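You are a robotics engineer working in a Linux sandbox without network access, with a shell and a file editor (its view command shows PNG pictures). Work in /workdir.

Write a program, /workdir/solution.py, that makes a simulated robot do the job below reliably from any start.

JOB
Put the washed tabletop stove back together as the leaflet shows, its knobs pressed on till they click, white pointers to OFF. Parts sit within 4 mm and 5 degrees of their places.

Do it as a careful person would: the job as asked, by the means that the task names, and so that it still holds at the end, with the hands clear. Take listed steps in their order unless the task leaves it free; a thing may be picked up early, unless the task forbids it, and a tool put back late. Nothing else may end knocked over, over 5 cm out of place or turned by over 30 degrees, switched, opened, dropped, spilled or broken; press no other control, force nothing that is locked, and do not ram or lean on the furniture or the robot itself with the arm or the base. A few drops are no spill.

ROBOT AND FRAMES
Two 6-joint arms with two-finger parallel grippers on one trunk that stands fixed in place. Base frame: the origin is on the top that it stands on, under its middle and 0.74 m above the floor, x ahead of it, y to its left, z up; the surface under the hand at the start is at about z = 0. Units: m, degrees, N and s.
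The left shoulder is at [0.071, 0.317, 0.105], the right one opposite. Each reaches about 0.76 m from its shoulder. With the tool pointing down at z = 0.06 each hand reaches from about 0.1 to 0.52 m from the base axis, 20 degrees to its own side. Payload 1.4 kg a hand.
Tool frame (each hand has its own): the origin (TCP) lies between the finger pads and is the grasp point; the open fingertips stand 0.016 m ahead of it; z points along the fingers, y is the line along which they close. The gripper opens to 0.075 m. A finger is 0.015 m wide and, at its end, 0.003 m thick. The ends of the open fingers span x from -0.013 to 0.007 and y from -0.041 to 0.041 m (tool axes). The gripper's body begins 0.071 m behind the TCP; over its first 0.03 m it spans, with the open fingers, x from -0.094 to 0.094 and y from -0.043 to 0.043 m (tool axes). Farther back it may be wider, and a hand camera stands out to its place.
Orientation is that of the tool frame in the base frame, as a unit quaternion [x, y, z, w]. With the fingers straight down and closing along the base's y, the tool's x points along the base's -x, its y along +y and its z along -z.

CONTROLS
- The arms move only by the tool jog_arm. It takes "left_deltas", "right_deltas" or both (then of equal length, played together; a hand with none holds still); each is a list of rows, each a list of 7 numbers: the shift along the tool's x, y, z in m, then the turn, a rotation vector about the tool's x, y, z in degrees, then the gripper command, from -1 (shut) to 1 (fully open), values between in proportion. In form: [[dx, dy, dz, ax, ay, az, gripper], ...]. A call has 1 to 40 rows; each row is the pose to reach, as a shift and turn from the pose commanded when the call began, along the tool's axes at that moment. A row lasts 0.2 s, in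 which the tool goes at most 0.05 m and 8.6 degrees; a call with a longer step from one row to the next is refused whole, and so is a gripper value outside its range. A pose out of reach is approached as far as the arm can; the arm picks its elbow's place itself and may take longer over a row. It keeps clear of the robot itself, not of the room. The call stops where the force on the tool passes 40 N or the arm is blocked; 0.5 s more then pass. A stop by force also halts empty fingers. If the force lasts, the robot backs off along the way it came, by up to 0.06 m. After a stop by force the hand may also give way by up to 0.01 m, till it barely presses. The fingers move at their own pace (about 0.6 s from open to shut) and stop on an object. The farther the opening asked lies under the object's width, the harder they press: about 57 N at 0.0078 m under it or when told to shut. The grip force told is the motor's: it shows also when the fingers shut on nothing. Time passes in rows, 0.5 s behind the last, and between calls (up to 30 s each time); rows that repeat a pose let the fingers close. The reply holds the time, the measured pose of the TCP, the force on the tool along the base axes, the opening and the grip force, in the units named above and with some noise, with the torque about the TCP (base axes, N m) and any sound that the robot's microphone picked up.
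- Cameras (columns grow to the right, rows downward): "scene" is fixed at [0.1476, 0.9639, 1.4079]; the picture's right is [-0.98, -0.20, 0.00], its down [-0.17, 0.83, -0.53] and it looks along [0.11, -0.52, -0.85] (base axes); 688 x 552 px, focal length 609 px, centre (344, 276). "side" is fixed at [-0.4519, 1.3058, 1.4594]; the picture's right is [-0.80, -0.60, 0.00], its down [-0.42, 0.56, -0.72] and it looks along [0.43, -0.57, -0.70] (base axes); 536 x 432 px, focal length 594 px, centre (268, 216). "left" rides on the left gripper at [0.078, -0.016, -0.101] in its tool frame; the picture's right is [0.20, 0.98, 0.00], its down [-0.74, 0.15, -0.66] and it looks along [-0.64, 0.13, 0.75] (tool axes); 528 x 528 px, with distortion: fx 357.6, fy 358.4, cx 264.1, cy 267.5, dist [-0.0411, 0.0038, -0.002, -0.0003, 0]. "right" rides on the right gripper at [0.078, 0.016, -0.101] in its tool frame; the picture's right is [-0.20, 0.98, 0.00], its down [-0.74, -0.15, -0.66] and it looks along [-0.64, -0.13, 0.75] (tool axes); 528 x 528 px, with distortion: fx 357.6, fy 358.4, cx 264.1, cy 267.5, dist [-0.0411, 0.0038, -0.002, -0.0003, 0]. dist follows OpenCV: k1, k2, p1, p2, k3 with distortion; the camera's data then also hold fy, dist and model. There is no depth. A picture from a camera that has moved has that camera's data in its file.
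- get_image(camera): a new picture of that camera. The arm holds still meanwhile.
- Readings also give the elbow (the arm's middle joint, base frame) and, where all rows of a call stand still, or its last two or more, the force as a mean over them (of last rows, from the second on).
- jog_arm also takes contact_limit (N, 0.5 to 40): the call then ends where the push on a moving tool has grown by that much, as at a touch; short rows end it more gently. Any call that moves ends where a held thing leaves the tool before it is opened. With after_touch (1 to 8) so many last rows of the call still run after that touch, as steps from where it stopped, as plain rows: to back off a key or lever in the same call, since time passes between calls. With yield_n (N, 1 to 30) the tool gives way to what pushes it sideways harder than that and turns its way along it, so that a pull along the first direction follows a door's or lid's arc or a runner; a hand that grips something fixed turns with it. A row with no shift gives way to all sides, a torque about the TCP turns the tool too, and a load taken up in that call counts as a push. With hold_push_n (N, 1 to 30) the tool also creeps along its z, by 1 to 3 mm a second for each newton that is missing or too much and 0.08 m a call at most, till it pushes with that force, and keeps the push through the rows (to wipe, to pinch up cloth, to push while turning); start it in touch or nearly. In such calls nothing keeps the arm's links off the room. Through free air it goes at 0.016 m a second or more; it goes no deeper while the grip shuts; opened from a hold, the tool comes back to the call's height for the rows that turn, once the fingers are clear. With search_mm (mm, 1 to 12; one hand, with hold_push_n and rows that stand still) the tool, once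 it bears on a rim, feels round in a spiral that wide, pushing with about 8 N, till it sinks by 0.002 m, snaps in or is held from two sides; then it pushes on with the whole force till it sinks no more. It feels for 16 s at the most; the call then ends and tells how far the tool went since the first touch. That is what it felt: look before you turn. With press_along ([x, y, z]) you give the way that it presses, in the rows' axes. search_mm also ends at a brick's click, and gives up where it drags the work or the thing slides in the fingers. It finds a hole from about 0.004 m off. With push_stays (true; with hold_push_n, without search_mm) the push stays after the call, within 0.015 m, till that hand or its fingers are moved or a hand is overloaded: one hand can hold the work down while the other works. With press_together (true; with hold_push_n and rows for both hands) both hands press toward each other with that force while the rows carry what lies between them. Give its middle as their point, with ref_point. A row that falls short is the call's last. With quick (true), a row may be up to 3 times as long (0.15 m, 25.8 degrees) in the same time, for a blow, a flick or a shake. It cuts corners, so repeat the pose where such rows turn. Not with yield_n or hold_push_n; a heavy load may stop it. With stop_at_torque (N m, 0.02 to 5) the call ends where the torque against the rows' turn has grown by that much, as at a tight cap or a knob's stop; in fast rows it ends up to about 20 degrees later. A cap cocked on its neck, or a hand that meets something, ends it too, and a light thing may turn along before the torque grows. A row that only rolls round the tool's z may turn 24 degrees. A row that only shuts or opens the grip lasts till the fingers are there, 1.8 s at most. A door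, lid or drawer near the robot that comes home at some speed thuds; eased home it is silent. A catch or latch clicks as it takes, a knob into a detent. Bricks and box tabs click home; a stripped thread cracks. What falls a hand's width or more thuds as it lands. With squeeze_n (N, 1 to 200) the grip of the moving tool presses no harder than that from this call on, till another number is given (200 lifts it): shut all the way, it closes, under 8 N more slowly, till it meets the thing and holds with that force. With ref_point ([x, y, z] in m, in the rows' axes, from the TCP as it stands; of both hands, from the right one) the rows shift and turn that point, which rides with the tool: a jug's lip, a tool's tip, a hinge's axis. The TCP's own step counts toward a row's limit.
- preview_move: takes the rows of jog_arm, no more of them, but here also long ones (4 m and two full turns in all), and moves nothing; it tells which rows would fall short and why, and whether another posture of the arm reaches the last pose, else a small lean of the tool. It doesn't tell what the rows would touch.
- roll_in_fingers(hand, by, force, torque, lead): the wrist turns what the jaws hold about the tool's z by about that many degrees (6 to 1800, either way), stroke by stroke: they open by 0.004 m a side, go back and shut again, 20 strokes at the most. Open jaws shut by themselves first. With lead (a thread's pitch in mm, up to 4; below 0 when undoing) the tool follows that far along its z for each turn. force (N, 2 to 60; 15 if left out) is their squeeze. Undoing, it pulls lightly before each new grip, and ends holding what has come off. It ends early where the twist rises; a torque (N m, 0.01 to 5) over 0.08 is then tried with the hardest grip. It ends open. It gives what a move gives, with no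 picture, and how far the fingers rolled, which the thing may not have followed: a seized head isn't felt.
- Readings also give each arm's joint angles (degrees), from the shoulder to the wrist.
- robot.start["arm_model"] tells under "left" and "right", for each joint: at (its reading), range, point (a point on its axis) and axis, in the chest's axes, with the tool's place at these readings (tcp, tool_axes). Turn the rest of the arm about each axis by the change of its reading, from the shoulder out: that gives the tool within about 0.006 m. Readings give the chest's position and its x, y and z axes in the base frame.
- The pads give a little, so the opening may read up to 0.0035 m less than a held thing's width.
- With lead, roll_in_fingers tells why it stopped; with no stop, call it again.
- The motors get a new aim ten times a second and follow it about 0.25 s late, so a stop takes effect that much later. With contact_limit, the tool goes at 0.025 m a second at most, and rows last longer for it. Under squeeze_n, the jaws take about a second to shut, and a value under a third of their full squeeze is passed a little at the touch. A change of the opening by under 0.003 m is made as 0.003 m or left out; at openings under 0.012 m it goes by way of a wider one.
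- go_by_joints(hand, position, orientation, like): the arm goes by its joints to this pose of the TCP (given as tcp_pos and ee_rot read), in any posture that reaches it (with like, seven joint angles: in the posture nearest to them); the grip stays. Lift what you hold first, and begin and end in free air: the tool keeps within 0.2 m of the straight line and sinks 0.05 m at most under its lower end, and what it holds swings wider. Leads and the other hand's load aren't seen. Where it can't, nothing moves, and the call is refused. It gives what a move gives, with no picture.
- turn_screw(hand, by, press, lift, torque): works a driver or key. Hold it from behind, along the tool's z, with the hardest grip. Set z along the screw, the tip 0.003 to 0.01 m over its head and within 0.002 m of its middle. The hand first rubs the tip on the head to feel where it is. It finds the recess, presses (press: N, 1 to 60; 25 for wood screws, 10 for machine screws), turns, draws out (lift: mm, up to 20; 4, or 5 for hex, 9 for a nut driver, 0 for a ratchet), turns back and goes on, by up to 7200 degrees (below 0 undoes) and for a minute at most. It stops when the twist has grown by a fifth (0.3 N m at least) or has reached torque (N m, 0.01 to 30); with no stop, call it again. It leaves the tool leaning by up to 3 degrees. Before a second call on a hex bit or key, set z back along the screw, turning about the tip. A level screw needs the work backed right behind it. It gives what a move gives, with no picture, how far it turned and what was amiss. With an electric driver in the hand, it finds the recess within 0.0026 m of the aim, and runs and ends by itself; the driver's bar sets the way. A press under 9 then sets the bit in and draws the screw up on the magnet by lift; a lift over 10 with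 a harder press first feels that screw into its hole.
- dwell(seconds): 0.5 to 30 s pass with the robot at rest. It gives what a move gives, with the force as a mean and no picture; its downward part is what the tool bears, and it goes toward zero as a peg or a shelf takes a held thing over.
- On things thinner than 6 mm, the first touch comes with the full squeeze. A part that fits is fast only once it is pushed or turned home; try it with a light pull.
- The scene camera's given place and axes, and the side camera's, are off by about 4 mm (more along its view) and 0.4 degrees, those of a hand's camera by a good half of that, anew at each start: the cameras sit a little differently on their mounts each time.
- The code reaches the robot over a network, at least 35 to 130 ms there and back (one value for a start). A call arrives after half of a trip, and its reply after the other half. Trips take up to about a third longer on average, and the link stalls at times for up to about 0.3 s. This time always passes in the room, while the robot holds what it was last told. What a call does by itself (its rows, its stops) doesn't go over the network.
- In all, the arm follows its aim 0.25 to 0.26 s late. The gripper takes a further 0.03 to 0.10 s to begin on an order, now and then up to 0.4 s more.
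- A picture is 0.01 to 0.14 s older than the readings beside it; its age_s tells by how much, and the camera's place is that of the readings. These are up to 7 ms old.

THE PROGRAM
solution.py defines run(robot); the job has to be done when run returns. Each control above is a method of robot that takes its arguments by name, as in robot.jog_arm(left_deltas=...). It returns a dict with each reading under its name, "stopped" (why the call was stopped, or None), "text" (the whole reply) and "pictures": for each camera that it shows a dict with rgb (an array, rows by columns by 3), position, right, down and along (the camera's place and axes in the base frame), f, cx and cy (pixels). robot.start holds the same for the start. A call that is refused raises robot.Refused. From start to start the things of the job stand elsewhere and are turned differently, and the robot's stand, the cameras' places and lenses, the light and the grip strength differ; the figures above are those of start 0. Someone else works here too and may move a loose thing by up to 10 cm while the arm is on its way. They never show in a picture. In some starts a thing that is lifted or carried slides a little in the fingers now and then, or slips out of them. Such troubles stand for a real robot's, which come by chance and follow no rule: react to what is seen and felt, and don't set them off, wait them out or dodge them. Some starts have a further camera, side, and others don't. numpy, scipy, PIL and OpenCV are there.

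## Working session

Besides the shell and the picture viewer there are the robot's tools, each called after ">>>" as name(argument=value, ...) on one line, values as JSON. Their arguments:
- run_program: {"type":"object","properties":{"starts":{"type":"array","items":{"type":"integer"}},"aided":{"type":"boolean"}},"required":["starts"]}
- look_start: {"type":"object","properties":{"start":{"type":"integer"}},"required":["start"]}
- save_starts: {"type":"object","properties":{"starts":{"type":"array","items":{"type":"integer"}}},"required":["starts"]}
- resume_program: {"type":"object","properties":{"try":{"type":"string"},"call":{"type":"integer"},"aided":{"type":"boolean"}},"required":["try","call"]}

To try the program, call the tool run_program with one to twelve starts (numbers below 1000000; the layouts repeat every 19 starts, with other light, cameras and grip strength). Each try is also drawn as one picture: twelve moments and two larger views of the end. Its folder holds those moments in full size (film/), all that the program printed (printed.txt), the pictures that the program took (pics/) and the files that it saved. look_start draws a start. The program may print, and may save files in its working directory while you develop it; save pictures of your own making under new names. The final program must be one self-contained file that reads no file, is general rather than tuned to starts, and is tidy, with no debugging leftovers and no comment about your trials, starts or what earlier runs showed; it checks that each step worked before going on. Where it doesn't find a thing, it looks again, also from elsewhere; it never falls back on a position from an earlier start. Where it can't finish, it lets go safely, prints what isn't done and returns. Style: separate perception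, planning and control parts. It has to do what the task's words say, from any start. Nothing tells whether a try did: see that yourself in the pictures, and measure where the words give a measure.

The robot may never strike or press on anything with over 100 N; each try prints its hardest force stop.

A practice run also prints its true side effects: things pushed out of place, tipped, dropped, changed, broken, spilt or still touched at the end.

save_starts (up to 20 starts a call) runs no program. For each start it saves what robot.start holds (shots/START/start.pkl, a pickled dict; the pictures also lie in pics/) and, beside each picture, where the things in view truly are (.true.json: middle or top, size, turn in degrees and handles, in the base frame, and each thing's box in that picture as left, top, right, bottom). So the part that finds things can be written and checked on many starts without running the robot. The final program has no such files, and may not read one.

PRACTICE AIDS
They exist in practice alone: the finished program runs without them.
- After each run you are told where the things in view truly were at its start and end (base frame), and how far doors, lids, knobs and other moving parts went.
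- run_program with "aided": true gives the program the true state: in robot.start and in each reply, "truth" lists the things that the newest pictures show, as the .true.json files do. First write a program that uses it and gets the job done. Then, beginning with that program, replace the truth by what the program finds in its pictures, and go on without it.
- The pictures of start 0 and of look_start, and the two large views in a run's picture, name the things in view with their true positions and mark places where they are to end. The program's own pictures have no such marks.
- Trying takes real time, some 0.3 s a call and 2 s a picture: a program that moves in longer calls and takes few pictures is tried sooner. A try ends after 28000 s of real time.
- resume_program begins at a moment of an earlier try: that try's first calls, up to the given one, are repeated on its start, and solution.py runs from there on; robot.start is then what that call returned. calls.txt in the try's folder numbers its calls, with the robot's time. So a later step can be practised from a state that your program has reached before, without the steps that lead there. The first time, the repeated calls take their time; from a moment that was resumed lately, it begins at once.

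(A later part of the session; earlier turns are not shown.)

```bash
cd /workdir; cat src/a_base.py src/b_models.py
```

```text
"""Reassemble the tabletop stove with two arms.

Sections: geometry, models, perception, planning, control, task.
Lengths are in metres, angles in radians, poses are 4x4 matrices.
"""
import dataclasses
import functools

import cv2
import numpy as np
from scipy.spatial.transform import Rotation

cv2.setNumThreads(1)

# ======================================================================
# Geometry
# ======================================================================
MM = 0.001
DEG = np.pi / 180
UP = np.array([0.0, 0.0, 1.0])
SIDE = {"left": 1, "right": -1}


def axis_rotation(axis, angle):
    """Rotation matrices about a coordinate axis; angle may be an array."""
    angle = np.asarray(angle, float)
    i, j = (axis + 1) % 3, (axis + 2) % 3
    rot = np.zeros(angle.shape + (3, 3))
    rot[..., axis, axis] = 1
    rot[..., i, i] = rot[..., j, j] = np.cos(angle)
    rot[..., j, i] = np.sin(angle)
    rot[..., i, j] = -rot[..., j, i]
    return rot


def rot_x(angle):
    return axis_rotation(0, angle)


def rot_y(angle):
    return axis_rotation(1, angle)


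def rot_z(angle):
    return axis_rotation(2, angle)


def pose(rot=np.eye(3), pos=(0, 0, 0)):
    rot, pos = np.asarray(rot, float), np.asarray(pos, float)
    out = np.zeros(np.broadcast_shapes(rot.shape[:-2], pos.shape[:-1]) + (4, 4))
    out[..., :3, :3], out[..., :3, 3], out[..., 3, 3] = rot, pos, 1
    return out


def shift(x=0.0, y=0.0, z=0.0):
    return pose(pos=(x, y, z))


def inv(frame):
    rot = np.swapaxes(frame[..., :3, :3], -1, -2)
    return pose(rot, -(rot @ frame[..., :3, 3:])[..., 0])


def apply(frame, points):
    """Points (n, 3) taken through one pose or through a stack of poses."""
    return np.asarray(points) @ np.swapaxes(frame[..., :3, :3], -1, -2) + (
        frame[:3, 3] if frame.ndim == 2 else frame[..., None, :3, 3])


def from_vector(vector):
    """Pose from a shift and a rotation vector."""
    vector = np.array(vector, float)
    return pose(Rotation.from_rotvec(vector[..., 3:]).as_matrix(), vector[..., :3])


def to_vector(frame):
    turn = Rotation.from_matrix(frame[..., :3, :3]).as_rotvec()
    return np.concatenate([frame[..., :3, 3], turn], -1)


def norm(vectors):
    return np.linalg.norm(vectors, axis=-1)


def unit(vectors):
    return vectors / np.maximum(norm(vectors)[..., None], 1e-12)


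def wrap(angle, period=2 * np.pi):
    return (angle + period / 2) % period - period / 2


def yaw_of(frame):
    return np.arctan2(frame[1, 0] - frame[0, 1], frame[0, 0] + frame[1, 1])


def tilt_of(frame):
    return np.arccos(np.clip(frame[2, 2], -1, 1))


def tool_rotation(yaw, lean):
    """Fingers down, leaning forward by lean towards the compass direction yaw."""
    return rot_z(yaw) @ rot_y(-np.asarray(lean)) @ np.diag([-1.0, 1.0, -1.0])


class Shape:
    """A union of upright tubes (r_in, r_out, z0, z1) and boxes (yaw, x0, x1, y0, y1, z0, z1)."""

    def __init__(self, tubes=(), boxes=()):
        self.tubes = np.array(tubes, float).reshape(-1, 4) * MM
        boxes = np.array(boxes, float).reshape(-1, 7)
        self.turns = rot_z(boxes[:, 0] * DEG)
        self.low, self.high = boxes[:, 1::2] * MM, boxes[:, 2::2] * MM
        reach = [np.hypot(r, max(abs(a), abs(b))) for _, r, a, b in self.tubes]
        self.reach = max(reach + list(norm(np.maximum(abs(self.low), abs(self.high)))))

    def distance(self, points):
        """Signed distance of the points from the surface."""
        best = np.full(points.shape[:-1], np.inf)
        radial = np.hypot(points[..., 0], points[..., 1])
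        for r_in, r_out, z0, z1 in self.tubes:
            a = np.maximum(radial - r_out, r_in - radial) if r_in else radial - r_out
            b = np.maximum(points[..., 2] - z1, z0 - points[..., 2])
            outer = np.hypot(np.maximum(a, 0), np.maximum(b, 0))
            best = np.minimum(best, outer + np.minimum(np.maximum(a, b), 0))
        for turn, low, high in zip(self.turns, self.low, self.high):
            gap = abs(points @ turn - (low + high) / 2) - (high - low) / 2
            best = np.minimum(best, norm(np.maximum(gap, 0)) + np.minimum(gap.max(-1), 0))
        return best

    def hit(self, eye, rays):
        """For rays eye + t * ray, the first t inside the shape (inf where they miss)."""
        rays = np.where(abs(rays) < 1e-9, 1e-9, rays)
        best = np.full(len(rays), np.inf)
        a = rays[:, 0] ** 2 + rays[:, 1] ** 2
        mid = -(rays[:, :2] @ eye[:2]) / a
        near = mid ** 2 - eye[:2] @ eye[:2] / a
        for r_in, r_out, z0, z1 in self.tubes:
            t0, t1 = (z0 - eye[2]) / rays[:, 2], (z1 - eye[2]) / rays[:, 2]
            outer = np.sqrt(np.maximum(near + r_out ** 2 / a, 0))
            inner = np.sqrt(np.maximum(near + r_in ** 2 / a, 0))
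            enter = np.maximum(np.minimum(t0, t1), mid - outer)
            enter = np.where(abs(enter - mid) < inner, mid + inner, enter)
            leave = np.minimum(np.maximum(t0, t1), mid + outer)
            best = np.where((enter < leave) & (leave > 0), np.minimum(best, enter), best)
        for turn, low, high in zip(self.turns, self.low, self.high):
            origin, along = eye @ turn, rays @ turn + 1e-12
            t0, t1 = (low - origin) / along, (high - origin) / along
            enter, leave = np.minimum(t0, t1).max(1), np.maximum(t0, t1).min(1)
            best = np.where((enter < leave) & (leave > 0), np.minimum(best, enter), best)
        return best

    def edges(self, eye, step, like=None):
        """Points and tangents on all edges, and on the tubes' outlines as seen from eye."""
        like = like or self
        points, tangents = [], []

        def add_line(a, b, length):
            count = max(1, int(length / step))
            points.append(a + np.outer((np.arange(count) + 0.5) / count, b - a))
            tangents.append(np.tile(unit(b - a), (count, 1)))

        for (r_in, r_out, z0, z1), size in zip(self.tubes, like.tubes):
            for radius, nominal in ((r_in, size[0]), (r_out, size[1])):
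                if nominal > 0:
                    angle = np.linspace(0, 2 * np.pi, int(2 * np.pi * nominal / step), False)
                    c, s = np.cos(angle), np.sin(angle)
                    for z in (z0, z1) if size[3] - size[2] > 2.5 * MM else (z1,):
                        points.append(np.stack([radius * c, radius * s, 0 * c + z], 1))
                        tangents.append(np.stack([-s, c, 0 * c], 1))
            spread = np.arccos(min(1.0, r_out / max(norm(eye[:2]), 1e-6)))
            for angle in np.arctan2(eye[1], eye[0]) + np.array([-spread, spread]):
                foot = np.array([r_out * np.cos(angle), r_out * np.sin(angle), z0])
                add_line(foot, foot + UP * (z1 - z0), size[3] - size[2])
        for turn, low, high, size in zip(self.turns, self.low, self.high, like.high - like.low):
            for axis in np.nonzero(size > step)[0]:
                for corner in range(4):
                    a = low.copy()
                    for bit in (0, 1):
                        if corner >> bit & 1:
                            a[(axis + 1 + bit) % 3] = high[(axis + 1 + bit) % 3]
                    b = a.copy()
                    b[axis] = high[axis]
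                    add_line(turn @ a, turn @ b, size[axis])
        return np.vstack(points), np.vstack(tangents)


# ======================================================================
# Models: the arms, the stove and its parts
# ======================================================================
JOINT_LOW = np.array([-148, -88, 18, -88, -88, -118]) * DEG
JOINT_HIGH = np.array([148, 118, 175, 88, 88, 118]) * DEG
SHOULDER_OFFSET, UPPER_ARM, WRIST_LINK = 0.02, 0.264, 0.0742
FULL_STRETCH = 0.519    # from shoulder to wrist
FOREARM = np.array([-0.0604, 0.0, 0.2449])
HAND = np.array([0.044, 0.0, 0.1665])
FULL_OPENING = 0.075
# A finger from its tip backwards: tool z, x of its back edge, thickness.
FINGER = np.array([[16, -5, 2], [8, -11, 3.5], [0, -17, 5], [-10, -28, 6.5], [-20, -40, 11],
                   [-30, -57, 15], [-40, -80, 19], [-55, -98, 24], [-71, -98, 24]]) * MM
FINGER_FRONT = 6 * MM
FINGERTIPS = np.array([[5.7, 39.6, 16], [5.7, -39.6, 16]]) * MM


def arm_base(side):
    return np.array([0.06, 0.3 * side, 0.105])


def chain(side, q):
    """Tool pose, and a point on and the direction of each joint axis."""
    q = np.moveaxis(np.asarray(q, float), -1, 0)
    turret = rot_z(q[0])
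    upper = turret @ rot_y(q[1])
    fore = upper @ rot_y(q[2])
    wrist = fore @ rot_y(q[3])
    hand = wrist @ rot_x(q[4]) @ rot_z(q[5])
    shoulder = arm_base(side) + turret[..., 0] * SHOULDER_OFFSET
    elbow = shoulder + upper[..., 2] * UPPER_ARM
    pitch = elbow + fore @ FOREARM
    swivel = pitch + wrist[..., 2] * WRIST_LINK
    points = [0 * shoulder + arm_base(side), shoulder, elbow, pitch, swivel, swivel]
    axes = [turret[..., 2]] + [turret[..., 1]] * 3 + [wrist[..., 0], hand[..., 2]]
    return pose(hand, swivel + hand @ HAND), np.stack(points, -2), np.stack(axes, -2)


def forward(side, q):
    return chain(side, q)[0]


def wrist_place(side, tool):
    """The turret's angle, and in its plane: the hand's rotation, its pitch, and the wrist out and up."""
    swivel = tool[..., :3, 3] - tool[..., :3, :3] @ HAND - arm_base(side)
    turret = np.arctan2(swivel[..., 1], swivel[..., 0])
    rest = rot_z(-turret) @ tool[..., :3, :3]
    pitch = np.arctan2(rest[..., 0, 2], rest[..., 2, 2]) % (2 * np.pi)
    out = norm(swivel[..., :2]) - SHOULDER_OFFSET - WRIST_LINK * np.sin(pitch)
    return turret, rest, pitch, out, swivel[..., 2] - WRIST_LINK * np.cos(pitch)


def inverse(side, tool):
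    """Joint angles for tool poses; NaN where a pose is out of reach."""
    turret, rest, pitch, out, up = wrist_place(side, tool)
    fore = norm(FOREARM)
    cosine = (out ** 2 + up ** 2 - UPPER_ARM ** 2 - fore ** 2) / (2 * UPPER_ARM * fore)
    bend = np.arccos(np.where(abs(cosine) <= 1, cosine, np.nan))
    shoulder = np.arctan2(out, up) - np.arctan2(fore * np.sin(bend), UPPER_ARM + fore * cosine)
    elbow = bend + np.arctan2(-FOREARM[0], FOREARM[2])
    return np.stack([turret, shoulder, elbow, pitch - shoulder - elbow,
                     np.arcsin(np.clip(-rest[..., 1, 2], -1, 1)),
                     np.arctan2(rest[..., 1, 0], rest[..., 1, 1])], -1)


def joint_room(q):
    """How far a posture is from a joint limit or from having its wrist over the base; negative beyond."""
    upper, fore, wrist = np.moveaxis(np.cumsum(q[..., 1:4], -1), -1, 0)
    out = (SHOULDER_OFFSET + UPPER_ARM * np.sin(upper) + FOREARM[0] * np.cos(fore)
           + FOREARM[2] * np.sin(fore) + WRIST_LINK * np.sin(wrist))
    room = np.minimum(q - JOINT_LOW, JOINT_HIGH - q).min(-1)
    return np.nan_to_num(np.minimum(room, (out - 0.06) / 0.3), nan=-1.0)


def gravity_torque(side, q):
    tool, points, axes = chain(side, q)
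    masses = [(1, 1.3, (points[..., 1, :] + points[..., 2, :]) / 2),
              (2, 1.0, (points[..., 2, :] + points[..., 3, :]) / 2),
              (3, 0.4, points[..., 4, :]),
              (5, 0.7, points[..., 4, :] + tool[..., :3, :3] @ [0.01, 0, 0.06])]
    return sum((np.cross(centre[..., None, :] - points, -9.81 * mass * UP) * axes).sum(-1)
               * (np.arange(6) <= link) for link, mass, centre in masses)


class ArmModel:
    """Where hand and camera really are for given joint readings.

    Its errors: base shift and tilt (5), joint zeros (6), joint flex per N m (6), camera mount (6).
    """
    USUAL = np.r_[0.012, 0, -0.002, 0, -0.8 * DEG, np.array([0, 0, -0.4, 2.5, 0.8, 1]) * DEG,
                  np.array([0, 0.06, 0.19, 0.53, 1.8, 3.8]) * DEG, np.zeros(6)]
    SPREAD = np.r_[0.012, 0.005, 0.005, 0.3 * DEG, 0.7 * DEG,
                   np.array([0.8, 0.6, 0.8, 2.5, 2, 2.5]) * DEG,
                   np.array([0.01, 0.04, 0.08, 0.3, 0.8, 1.5]) * DEG, 0.002, 0.002, 0.0035, [0.2 * DEG] * 3]

    def __init__(self, side, mount, errors=USUAL):
        self.side, self.nominal_mount, self.errors = side, mount, np.array(errors)
        foot = shift(*arm_base(side))
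        self.base = foot @ from_vector(np.r_[errors[:5], 0]) @ inv(foot)
        self.mount = mount @ from_vector(errors[17:])

    def bend(self, q):
        return self.errors[5:11] + self.errors[11:17] * gravity_torque(self.side, q)

    def tool(self, q):
        return self.base @ forward(self.side, q + self.bend(q))

    def joints(self, tool):
        """Readings for tool poses, and how far each is from a limit or from full stretch."""
        q = inverse(self.side, inv(self.base) @ tool)
        q = q - self.bend(q - self.errors[5:11])
        slack = FULL_STRETCH - np.hypot(*wrist_place(self.side, tool)[3:])
        return q, np.minimum(joint_room(q), slack / (2 * MM) * DEG)

    def camera(self, q, read_camera):
        mount = inv(forward(self.side, q)) @ read_camera
        return self.tool(q) @ mount @ inv(self.nominal_mount) @ self.mount


def finger_points(opening, sign, across=2):
    """Points on the inner and outer face of one finger."""
    return np.array([[x, sign * (opening / 2 + y), z] for z, back, thickness in FINGER
                     for x in np.linspace(back, FINGER_FRONT, across) for y in (0, thickness)])


# The stove's frame: middle of its top plate, x to the back, z up.
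PLATE_HEIGHT, PLATE_DEPTH, PLATE_WIDTH = 0.056, 0.2012, 0.452
BURNER_PITCH, BURNER_X, STEM_X, CLIP_X = 0.1456, 0.018, -0.0783, 0.0936
BURNERS = {"large": 1, "small": 0, "medium": -1}
POSTS = {size: Shape([(0, 18.5, 0, 12), (bore, bore + 1.75, 12, 22)])
         for size, bore in (("large", 13.95), ("small", 6.35), ("medium", 9.7))}
STEM = Shape([(0, 11, 0, 2.9), (0, 2.9, 2.9, 10.6)])
CLIP = Shape(boxes=[(0, -5.8, -2.1, -14.3, 11.5, 0, 24.8), (0, 2.1, 5.8, -14.3, 11.5, 0, 24.8),
                    (0, -5.8, 5.8, 11.5, 15.4, 0, 24.8)])
CASING = Shape(boxes=[(0, -105, 105, -230, 230, -56, 0)])
FITTINGS = ([(POSTS[size], shift(BURNER_X, k * BURNER_PITCH)) for size, k in BURNERS.items()]
            + [(STEM, shift(STEM_X, k * BURNER_PITCH)) for k in BURNERS.values()]
            + [(CLIP, shift(CLIP_X, 0.19)), (CLIP, pose(rot_z(np.pi), (CLIP_X, -0.19, 0)))])


def oval(centre, width, height):
    angle = np.linspace(0, 2 * np.pi, 25)
    return np.c_[centre + width * np.cos(angle), height * np.sin(angle)]


# The words round each stem: their place beside it, and their strokes in mm as one reads them.
WORDS = {
    "HI": ((0.0, 0.0312), [[(-5.45, -4.85), (-5.45, 4.85)], [(0.97, -4.85), (0.97, 4.85)],
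                           [(-5.45, 0), (0.97, 0)], [(5.45, -4.85), (5.45, 4.85)]]),
    "LO": ((0.0, -0.0311), [[(-7.3, -4.85), (-7.3, 4), (-1.45, 4)], oval(3.7, 3.7, 4.1)]),
    "OFF": ((0.0279, 0.0002), [oval(-7.3, 3.3, 3.6), [(-0.97, 4.35), (-0.97, -3.5), (4.2, -3.5)],
                               [(-0.97, 0.2), (3.9, 0.2)], [(6.4, 0.2), (11.35, 0.2)],
                               [(6.4, 4.35), (6.4, -3.5), (11.65, -3.5)]]),
}
LETTERING = [(word, np.array([STEM_X + x, k * BURNER_PITCH + y, 0.0]))
             for k in (-1, 0, 1) for word, ((x, y), _) in WORDS.items()]

# The leaflet leans back somewhere behind the stove; the camera pole stands between the arms' feet.
LEAFLET = (Shape(boxes=[(0, 0, 170, -204, 204, -20, 350)]), pose(rot_y(20 * DEG), (0.135, 0, -PLATE_HEIGHT)))
TRUNK = [(Shape([(0, 55, 0, 900)]), np.eye(4))] + [
    (Shape([(0, 40, -105, 0)], [(0, -37, 37, -100, 100, -105, -88)]), shift(*arm_base(side))) for side in (1, -1)]
# The arms keep to the table round the stove: beyond it are walls and the window sill.
BOUNDS = Shape(boxes=[(0, -900, 900, -1000, -745, -100, 900), (0, -900, 900, 850, 1000, -100, 900),
                      (0, 425, 900, -900, 900, -100, 900), (0, 375, 900, -900, 900, 160, 900)])
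BOARD_HEIGHT = 0.01


def fixtures(stove):
    """Shapes and poses of all that stays where it is."""
    middle = shift(*stove[:3, 3])
    return ([(CASING, stove), (LEAFLET[0], middle @ LEAFLET[1]), (BOUNDS, middle)] + TRUNK
            + [(shape, stove @ place) for shape, place in FITTINGS])


@dataclasses.dataclass(eq=False)
class Kind:
    """A sort of part. Its frame has the origin in the middle of its underside, z up."""
    name: str
    family: str
    shape: Shape
    radius: float
    height: float
    turns: int      # it looks the same so many times in a full turn; 0 for round parts
    seats: list     # its places in the stove's frame
    lead: float     # how far above its seat it first meets what guides it
    guide: tuple = None     # the shape that it goes onto, and that shape's pose from the seat

    @property
    def is_wide(self):
        """Whether it goes round a burner, and is too large for the free parts of the plate."""
        return self.family in ("bowl", "support")

    @property
    def face(self):
        """Points on the top of its first tube."""
        r_in, r_out, _, top = self.shape.tubes[0]
        radius = (r_in + r_out) / 2 if r_in else 0.75 * r_out
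        return rot_z(np.arange(16) * np.pi / 8) @ [radius, 0, top]


def burner_seats(z, x=BURNER_X, sizes=BURNERS):
    return [shift(x, BURNERS[size] * BURNER_PITCH, z) for size in sizes]


BOWL = Kind("drip bowl", "bowl", Shape([(21.4, 50, 0, 3), (50, 52, 3, 14)]),
            0.052, 0.014, 0, burner_seats(0), 0.012)
RINGS = [Kind(size + " flame ring", "ring", Shape([(bore, radius, 0, 17)]),
              radius * MM, 0.017, 0, burner_seats(0.012, sizes=[size]), 0.010, (POSTS[size], shift(z=-0.012)))
         for size, bore, radius in (("large", 17.5, 28.6), ("small", 10, 19.15), ("medium", 13.45, 23.6))]
COVERS = [Kind(size + " flame cover", "cover", Shape([(0, radius, 6, 13.1), (0, spigot, 0, 6)]),
               radius * MM, 0.014, 0, burner_seats(0.023, sizes=[size]), 0.006, (ring.shape, shift(z=-0.011)))
          for ring, size, spigot, radius in zip(RINGS, BURNERS, (16, 8.3, 12), (30, 20.5, 25))]
SUPPORT = Kind("pot support", "support",
               Shape([(53.5, 59.9, 0, 11.6)], [(yaw, *box) for yaw in (45, 135, 225, 315) for box in (
                   (55, 62, -2.6, 2.6, 11.6, 34.2), (34.5, 62, -2.6, 2.6, 34.2, 44.5))]),
               0.063, 0.045, 4, burner_seats(0), 0.014)
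GUARD = Kind("wind guard", "guard",
             Shape(boxes=[(0, -1, 1, -200, 200, 0, 67), (0, -4, 4, -200, 200, 67, 75)]),
             0.2, 0.075, 2, [shift(CLIP_X)], 0.025)
POINTER = (0, 1.9, 13.8, -1.7, 1.7, 25, 25.5)
KNOB = Kind("knob", "knob", Shape([(0, 16.1, 0, 8.9)], [(0, -14.6, 14.6, -5.4, 5.4, 8.9, 25), POINTER]),
            0.016, 0.026, 1, burner_seats(0.003, STEM_X), 0.0095, (STEM, shift(z=-0.003)))
HOME = 0.003    # a part that stops higher than this over its seat has caught on something
STEPS = [[BOWL], RINGS, COVERS, [SUPPORT], [GUARD], [KNOB]]
KINDS = [kind for step in STEPS for kind in step]


@functools.lru_cache(None)
def outline(kind):
    return kind.shape.edges(np.array([1.0, 0, 0]), min(0.012, kind.radius / 2))[0]


@dataclasses.dataclass(eq=False)
class Thing:
    """A part that has been seen."""
    kind: Kind
    frame: np.ndarray
    score: float = 0.0
    range: float = 0.0      # from how far it was seen
    seat: int = None        # which of its kind's seats it has been put on
    doubtful: bool = False  # it may no longer be where it was seen
    clicked: bool = False   # it was heard to snap on when it was last put down

    @property
    def middle(self):
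        return apply(self.frame, UP * self.kind.height / 2)
```

```bash
cd /workdir; cat src/c_vision.py
```

```text
# ======================================================================
# Perception
# ======================================================================
def camera_pose(picture):
    u, _, vt = np.linalg.svd(np.array([picture["right"], picture["down"], picture["along"]]).T)
    return pose(u @ vt, picture["position"])


class Lens:
    """A camera's projection, and the pixels that the hand which carries it leaves free."""

    def __init__(self, picture, mount=None, opening=FULL_OPENING):
        self.size = np.array(picture["rgb"].shape[1::-1])
        self.focal = np.array([picture["f"], picture.get("fy", picture["f"])], float)
        self.centre = np.array([picture["cx"], picture["cy"]], float)
        self.bend = np.array(picture.get("dist", np.zeros(5)), float)
        free = np.ones(self.size[::-1], np.uint8)
        if mount is not None:
            housing = [[x, y, -0.062] for x in (-0.1, 0.008) for y in (-0.12, 0.12)]
            for corners in (finger_points(opening, 1), finger_points(opening, -1), housing):
                pixels = self.pixels(apply(inv(mount), corners)).astype(np.int32)
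                cv2.fillConvexPoly(free, cv2.convexHull(pixels), 0)
            free = cv2.erode(free, cv2.getStructuringElement(cv2.MORPH_ELLIPSE, (11, 11)))
        self.room = cv2.distanceTransform(np.pad(free, 1), cv2.DIST_L2, 3)[1:-1, 1:-1]
        self.room[[0, -1], :] = self.room[:, [0, -1]] = 0

    def pixels(self, local):
        flat = np.clip(local[..., :2] / np.maximum(local[..., 2:], 1e-3), -2, 2)
        x, y = flat[..., 0], flat[..., 1]
        r = x * x + y * y
        k1, k2, p1, p2, k3 = self.bend
        gain = 1 + r * (k1 + r * (k2 + r * k3))
        return np.stack([x * gain + 2 * p1 * x * y + p2 * (r + 2 * x * x),
                         y * gain + p1 * (r + 2 * y * y) + 2 * p2 * x * y], -1) * self.focal + self.centre

    def lookup(self, table, pixels):
        index = np.clip(np.nan_to_num(pixels) + 0.5, 0, self.size - 1).astype(int)
        return table[index[..., 1], index[..., 0]]

    def shows(self, local, margin=3):
        return (self.lookup(self.room, self.pixels(local)) > margin) & (local[..., 2] > 0.03)


class View:
    """A picture with the pose it was taken from."""

    def __init__(self, picture, lens, frame):
        self.rgb = np.ascontiguousarray(picture["rgb"]).astype(np.float32)
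        self.lens, self.frame = lens, frame
        self.hues = None

    @property
    def eye(self):
        return self.frame[:3, 3]

    def local(self, points):
        return (points - self.eye) @ self.frame[:3, :3]

    def project(self, points):
        return self.lens.pixels(self.local(points))

    def shows(self, points, margin=3):
        return self.lens.shows(self.local(points), margin)

    def sample(self, image, pixels):
        pixels = pixels.astype(np.float32)
        return cv2.remap(image, pixels[..., 0], pixels[..., 1], cv2.INTER_LINEAR,
                         borderMode=cv2.BORDER_REPLICATE)

    def slopes(self, points, normals):
        """How many pixels along its normal a point's image moves per metre that it shifts."""
        local = self.local(points)
        sideways = normals * self.lens.focal
        depthwise = -(sideways * local[:, :2]).sum(1) / local[:, 2]
        return np.c_[sideways, depthwise] / local[:, 2:] @ self.frame[:3, :3].T

    def normals(self, points, tangents):
        along = unit(self.project(points + 1e-4 * tangents) - self.project(points))
        return np.c_[along[:, 1], -along[:, 0]]

    def unhidden(self, points, bodies):
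        """Which points none of the bodies (shape, pose) covers."""
        clear = np.ones(len(points), bool)
        rays = points - self.eye
        for shape, frame in bodies:
            near = norm(np.cross(unit(rays), frame[:3, 3] - self.eye)) < shape.reach
            if near.any():
                first = shape.hit(apply(inv(frame), self.eye), rays[near] @ frame[:3, :3])
                clear[near] &= first > 1 - 0.0015 / norm(rays[near])
        return clear


def visible_edges(view, shape, frame, step, others=(), outline_only=False):
    """World points and image normals of those edges of a shape which the view can show.

    With outline_only, just the edges against the background, their normals pointing outwards.
    """
    eye = apply(inv(frame), view.eye)
    points, tangents = shape.edges(eye, step)
    keep = view.shows(apply(frame, points))
    points, tangents = points[keep], tangents[keep]
    rays = points - eye
    aside = unit(np.cross(rays, tangents)) * 0.0004
    depth = shape.hit(eye, np.vstack([rays, rays + aside, rays - aside])).reshape(3, -1)
    slack = 1 - 0.0013 / norm(rays)
    keep = (depth[0] > slack) & (np.maximum(depth[1], depth[2]) > slack)
    if outline_only:
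        keep &= np.isinf(depth[1]) != np.isinf(depth[2])
        tangents = tangents * np.where(np.isinf(depth[1]), -1, 1)[:, None]
    points, tangents = apply(frame, points[keep]), tangents[keep] @ frame[:3, :3].T
    keep = view.unhidden(points, others)
    return points[keep], view.normals(points[keep], tangents[keep])


def profiles(view, points, normals, reach, image=None):
    """Colours, or the values of another image, along each point's normal in half-pixel steps."""
    steps = np.arange(-reach, reach + 0.1, 0.5)
    pixels = view.project(points)[:, None] + normals[:, None] * steps[:, None]
    return view.sample(view.rgb if image is None else image, pixels), steps


def best_peak(response, steps, width):
    """Offset and height of each row's best local maximum, favouring those near the middle."""
    inner = response[:, 1:-1]
    peaks = inner * (inner >= response[:, 2:]) * (inner > response[:, :-2])
    index = (np.sqrt(np.maximum(peaks, 0)) * np.exp(-0.25 * (steps[1:-1] / width) ** 2)).argmax(1)
    rows = np.arange(len(index))
    a, b, c = (response[rows, index + k] for k in range(3))
    return steps[index + 1] + 0.25 * np.clip((a - c) / (a - 2 * b + c - 1e-6), -1, 1), peaks[rows, index]


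def match_edges(view, points, normals, width):
    """Rows of (point, slope, offset in pixels, weight) for the image edges near model edges."""
    if not len(points):
        return np.zeros((0, 8))
    colours, steps = profiles(view, points, normals, np.ceil(2 * width) + 2)
    change = colours[:, 2:] - colours[:, :-2]
    grey = change.mean(2)
    response = np.sqrt(grey ** 2 + 4 * change.var(2))
    offsets, heights = best_peak(response, steps[1:-1], width)
    return np.c_[points, view.slopes(points, normals), offsets, np.clip((heights - 2) / 6, 0, 1)]


def adjust(measure, expected, pivot, spread, widths, start=None):
    """Fit a pose to what measure(pose, width) finds, by robust Gauss-Newton steps.

    The pose may differ from the expected one by a shift and turn of the given spread in the
    pivot's frame. Returns the pose and the information that the measurements hold on those six.
    """
    prior = np.diag(1 / np.asarray(spread) ** 2)
    twist = np.zeros(6) if start is None else to_vector(inv(pivot) @ start @ inv(expected) @ pivot)
    for width in widths:
        moved = pivot @ from_vector(twist)
        found = measure(moved @ inv(pivot) @ expected, width)
        slopes, offsets = found[:, 3:6], found[:, 6]
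        rows = np.c_[slopes @ pivot[:3, :3], np.cross(found[:, :3] - moved[:3, 3], slopes) @ pivot[:3, :3]]
        step, scale = np.zeros(6), 1.5 * width
        for _ in range(5):
            weights = found[:, 7] / (1 + ((offsets - rows @ step) / scale) ** 2) / (1.5 * width) ** 2
            information = rows.T @ (rows * weights[:, None])
            step = np.linalg.solve(information + prior, rows.T @ (weights * offsets) - prior @ twist)
            scale = max(0.5 * width, 0.6 * scale)
        twist = twist + step
    return pivot @ from_vector(twist) @ inv(pivot) @ expected, information


# ----------------------------------------------------------------------
# The stove
# ----------------------------------------------------------------------
@functools.lru_cache(None)
def word_template(word, cell):
    fine = cell / MM / 8
    half = np.array([int((0.015 if word == "OFF" else 0.012) / cell), int(0.007 / cell)])
    image = np.zeros((2 * half[::-1] + 1) * 8, np.uint8)
    for stroke in WORDS[word][1]:
        line = np.round((np.array(stroke) / fine + (2 * half + 1) * 4 - 0.5) * 16).astype(np.int32)
        cv2.polylines(image, [line], False, 255, round(1.65 / fine), cv2.LINE_8, 4)
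    image = cv2.resize(image.astype(np.float32), None, fx=0.125, fy=0.125, interpolation=cv2.INTER_AREA)
    return cv2.GaussianBlur(-image, (0, 0), 0.0005 / cell)


def word_likeness(view, stove, word, place, cells, cell):
    """Correlation with a word for shifts of up to so many cells, rows to -x and columns to -y."""
    template = word_template(word, cell)
    rows, columns = (np.arange(-n - cells, n + cells + 1) for n in np.array(template.shape) // 2)
    y, x = np.meshgrid(place[1] - columns * cell, place[0] - rows * cell)
    pixels = view.project(apply(stove, np.stack([x, y, 0 * x], -1)))
    patch = view.sample(view.rgb, pixels).mean(2)
    grain = np.random.default_rng(0).normal(0, 2, patch.shape).astype(np.float32)
    likeness = cv2.matchTemplate(patch + grain, template, cv2.TM_CCOEFF_NORMED)
    middle = pixels[template.shape[0] // 2:, template.shape[1] // 2:][:len(likeness), :len(likeness)]
    return likeness * (view.lens.lookup(view.lens.room, middle) > 8)


def match_words(view, stove, width, others):
    """Two measurement rows for each word that is found near its expected place."""
    places = apply(stove, [place for _, place in LETTERING])
    cell = 0.001 if width > 3 else 0.0005
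    cells = int(np.ceil(0.0022 * width / cell))
    found = [np.zeros((0, 8))]
    usable = view.unhidden(places, others) & view.shows(places, 0)
    for (word, place), point, use in zip(LETTERING, places, usable):
        if not use:
            continue
        likeness = word_likeness(view, stove, word, place, cells, cell)
        i, j = np.unravel_index(likeness.argmax(), likeness.shape)
        if likeness[i, j] < 0.68 or min(i, j) == 0 or max(i, j) == 2 * cells:
            continue
        a, b, c = np.array([likeness[i - 1:i + 2, j], likeness[i, j - 1:j + 2]]).T
        away = (np.array([i, j]) + 0.5 * (a - c) / (a - 2 * b + c - 1e-9) - cells) * cell
        offset = view.project(point - stove[:3, :2] @ away) - view.project(point)
        twice = np.array([point, point])
        found.append(np.c_[twice, view.slopes(twice, np.eye(2)), offset, [12, 12]])
    return np.vstack(found)


def match_plate_rim(view, stove, width, others):
    """Measurement rows for the line where the white plate meets the green casing."""
    corners = np.array([[1, 1, 0], [-1, 1, 0], [-1, -1, 0], [1, -1, 0], [1, 1, 0]])
    corners = corners * [PLATE_DEPTH / 2, PLATE_WIDTH / 2, 0]
    share = np.linspace(0.03, 0.97, 45)[:, None]
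    points = apply(stove, np.vstack([a + share * (b - a) for a, b in zip(corners, corners[1:])]))
    tangents = np.repeat(unit(np.diff(corners, axis=0)), len(share), 0) @ stove[:3, :3].T
    keep = view.shows(points, 6) & view.unhidden(points, others)
    if not keep.any():
        return np.zeros((0, 8))
    points, outwards = points[keep], -view.normals(points[keep], tangents[keep])
    colours, steps = profiles(view, points, outwards, np.ceil(2 * width) + 5)
    inside, outside = np.log(colours[:, 2:-14] + 3), np.log(colours[:, 10:-6] + 3)
    greener = (outside - inside) @ [-1, 1, 0]
    drop = (colours[:, 6:-10] - colours[:, 10:-6])[..., 0]
    plausible = (np.ptp(inside, axis=2) < 0.45) * np.clip(0.5 + 4 * greener, 0, 1)
    rough, heights = best_peak(drop * plausible, steps[8:-8], 2 * width)
    near = abs(steps[8:-8] - rough[:, None]) < 1.6
    offsets, _ = best_peak(np.where(near, drop, 0), steps[8:-8], 100)
    return np.c_[points, view.slopes(points, outwards), offsets, heights > 15]


def search_stove(view, stove, reach):
    """The stove's pose shifted to where most of its words match."""
    cells, votes = int(reach / 0.001), 0
    for word, place in LETTERING:
        likeness = np.clip(word_likeness(view, stove, word, place, cells, 0.001) - 0.5, 0, 1)
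        votes = votes + cv2.GaussianBlur(cv2.dilate(likeness, np.ones((13, 13))), (0, 0), 3)
    i, j = np.unravel_index(votes.argmax(), votes.shape)
    return stove @ shift((cells - i) * 0.001, (cells - j) * 0.001)


def legible_words(view, stove, others):
    places = apply(stove, [place for _, place in LETTERING])
    rays = places - view.eye
    clear = view.shows(places, 20) & view.unhidden(places, others)
    return (clear & (-rays[:, 2] / norm(rays) ** 2 > 1.2)).sum()


def sight_stove(view, stove, doubt, others=()):
    """The stove's pose as a view shows it, the information on it, and the count of words seen.

    doubt is how far, in metres, the camera may be from where it is believed to be. The count
    is zero if too many of the words that should be legible weren't found.
    """
    def measure(frame, width):
        carry = frame @ inv(stove)
        fittings = [(shape, frame @ place) for shape, place in FITTINGS]
        covers = [(shape, carry @ place) for shape, place in others] + fittings
        found = [match_words(view, frame, width, covers)]
        counts.append(len(found[0]) // 2)
        if width < 9:
            found.append(match_plate_rim(view, frame, width, covers))
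        for shape, place in fittings if width < 2.5 else ():
            if view.shows(place[:3, 3], 0):
                edges = visible_edges(view, shape, place, 0.003, covers)
                found.append(match_edges(view, *edges, width) * ([1] * 7 + [0.4]))
        return np.vstack(found)

    counts, results = [], []
    if doubt > 0.004:
        start = search_stove(view, stove, 3 * doubt)
        searches = [(start, (8, 7, 4, 2, 1.2, 1)), (start, (18, 12, 12, 7, 4, 2, 1.2, 1))]
        searches += [(start @ pose(rot_z(turn * DEG)), (10, 10, 7, 4, 2, 1.2, 1)) for turn in (-5, 5)]
    else:
        searches = [(stove, (4, 2, 1.2, 1))]
    for start, widths in searches:
        frame, information = adjust(measure, stove, view.frame, [doubt] * 3 + [4 * doubt] * 3, widths, start)
        missing = legible_words(view, frame, others) - counts[-1]
        results.append((frame, information, counts[-1] if missing <= counts[-1] // 4 else 0))
        if missing <= 0 and counts[-1] >= 5:
            break
    return max(results, key=lambda result: result[2])


def guess_stove(view):
    """Rough pose of the stove in a wide view: a pale rectangle in a green frame."""
    cell, best = 0.003, (-np.inf, None)
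    x, y = np.meshgrid(np.arange(-0.1, 0.75, cell), np.arange(-0.7, 0.7, cell), indexing="ij")
    points = np.stack([x, y, 0 * x + PLATE_HEIGHT], -1)
    colours = np.log(view.sample(view.rgb, view.project(points)) + 8)
    pale = colours[..., 1:].mean(2)
    green = np.clip(colours[..., 1] - np.maximum(colours[..., 0], colours[..., 2] - 0.1), 0, 0.25)
    u, v = np.meshgrid(np.arange(-60, 61) * cell, np.arange(-95, 96) * cell, indexing="ij")
    for yaw in np.arange(-24, 25, 2) * DEG:
        depth, across = u * np.cos(yaw) + v * np.sin(yaw), v * np.cos(yaw) - u * np.sin(yaw)
        beyond = np.maximum(abs(depth) - PLATE_DEPTH / 2, abs(across) - PLATE_WIDTH / 2)
        inner, outer = (-0.03 < beyond) & (beyond < 0), (0 < beyond) & (beyond < 0.018)
        contrast = (inner / inner.sum() - outer / outer.sum()).astype(np.float32)
        score = cv2.filter2D(pale, -1, contrast) - 5 * cv2.filter2D(green, -1, contrast)
        index = np.unravel_index(score.argmax(), score.shape)
        if score[index] > best[0]:
            best = score[index], pose(rot_z(yaw), points[index])
    return best[1]


def fingertip(view, expected):
    """The pixel of a fingertip's end if it stands out against a bright ground, else NaN."""
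    u, v = np.round(expected).astype(int) - 24
    patch = view.rgb[v:v + 48, u:u + 48].mean(2)
    low, high = np.percentile(patch, 3), np.percentile(patch, 70)
    darkness = np.clip((high - patch) / max(high - low, 1), 0, 1)
    _, labels = cv2.connectedComponents((darkness > 0.55).astype(np.uint8))
    finger = (labels == np.bincount(labels[-1], minlength=2)[1:].argmax() + 1) & (labels > 0)
    top = (finger.sum(1) >= 2).argmax()
    if high < 1.8 * low + 10 or not 4 <= top < 40 or finger[top + 4].sum() > 16:
        return np.full(2, np.nan)
    column = np.nonzero(finger[top:top + 4])[1].mean()
    cut = darkness[top - 3:top + 4, max(0, round(column) - 1):round(column) + 2].mean(1)
    return np.array([u + column, v + top + 3.5 - (cut / cut[-1]).clip(0, 1).sum()])


class Calibration:
    """Both arms' errors and the stove's pose, fitted to all sightings of stove and fingertips."""
    WORKING_POSES = pose(tool_rotation(0, np.array([0, 0.4])), [[0.25, 0, -0.03], [0.45, 0, 0]])

    def __init__(self, mounts, stove):
        self.arms = {name: ArmModel(SIDE[name], mount) for name, mount in mounts.items()}
        self.stove = self.guess = stove
        self.sightings = {name: [] for name in mounts}
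        self.tips = {name: [] for name in mounts}
        self.lenses = {}

    def add_fingertips(self, name, view):
        """Note where a view has the ends of the fully open fingers."""
        self.lenses[name] = view.lens
        expected = view.lens.pixels(apply(inv(self.arms[name].nominal_mount), FINGERTIPS))
        found = np.array([fingertip(view, pixel) for pixel in expected])
        self.tips[name] += [(k, pixel) for k, pixel in enumerate(found) if np.isfinite(pixel).all()]

    def tip_misfit(self, name, mount):
        gaps = []
        for k, point in enumerate(FINGERTIPS):
            pixels = np.array([pixel for finger, pixel in self.tips[name] if finger == k]).reshape(-1, 2)
            agree = (norm(pixels[:, None] - pixels) < 1).sum(1)
            if agree.max(initial=0) >= 2:
                gap = self.lenses[name].pixels(apply(inv(mount), point)) - pixels[agree.argmax()]
                gaps += list(gap / 0.8)
        return gaps

    def add(self, name, q, read_camera, stove_in_camera, information):
        play = np.diag([0.0003 ** 2] * 3 + [(0.09 * DEG) ** 2] * 3)
        scatter = np.linalg.inv(information + np.diag([1e2] * 3 + [10] * 3)) + play
        weight = np.linalg.cholesky(np.linalg.inv(scatter)).T
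        self.sightings[name].append((q, read_camera, stove_in_camera, weight))
        self.solve()

    def misfit(self, name, errors, move):
        """Weighted residuals of one arm: six for each sighting, then its prior knowledge."""
        side = SIDE[name]
        model = ArmModel(side, self.arms[name].nominal_mount, errors)
        working = shift(*arm_base(side)) @ self.WORKING_POSES
        tip_error = model.tool(inverse(side, working))[:, :3, 3] - working[:, :3, 3] + 0.004 * UP
        prior = np.r_[(errors - ArmModel.USUAL) / ArmModel.SPREAD, tip_error.ravel() / 0.007,
                      self.tip_misfit(name, model.mount)]
        if not self.sightings[name]:
            return np.zeros((0, 6)), prior
        q, read_camera, seen, weight = map(np.array, zip(*self.sightings[name]))
        gap = to_vector(inv(model.camera(q, read_camera)) @ self.moved(move) @ inv(seen))
        return (weight @ gap[..., None])[..., 0], prior

    def moved(self, move):
        return self.guess @ pose(rot_z(move[2]), (move[0], move[1], 0))

    def solve(self):
        count = len(ArmModel.USUAL)
        state = np.concatenate([model.errors for model in self.arms.values()]
                               + [to_vector(inv(self.guess) @ self.stove)[[0, 1, 5]]])
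        for _ in range(3):
            normal = np.diag([0.0] * 2 * count + [1 / 0.03 ** 2] * 2 + [1 / 0.15 ** 2])
            gradient = normal @ state
            for k, name in enumerate(self.arms):
                own = np.r_[k * count + np.arange(count), -3, -2, -1]
                trials = state[own] + 1e-6 * np.eye(len(own) + 1, len(own), -1)
                results = [self.misfit(name, trial[:-3], trial[-3:]) for trial in trials]
                trust = 1 / np.sqrt(1 + (results[0][0] ** 2).sum(1, keepdims=True) / 25)
                residuals = np.array([np.r_[(gaps * trust).ravel(), prior] for gaps, prior in results])
                slopes = (residuals[1:] - residuals[0]) / 1e-6
                normal[np.ix_(own, own)] += slopes @ slopes.T
                gradient[own] += slopes @ residuals[0]
            state = state - np.linalg.solve(normal, gradient)
        self.stove = self.moved(state[-3:])
        for k, (name, model) in enumerate(self.arms.items()):
            self.arms[name] = ArmModel(model.side, model.nominal_mount, state[k * count:][:count])
```

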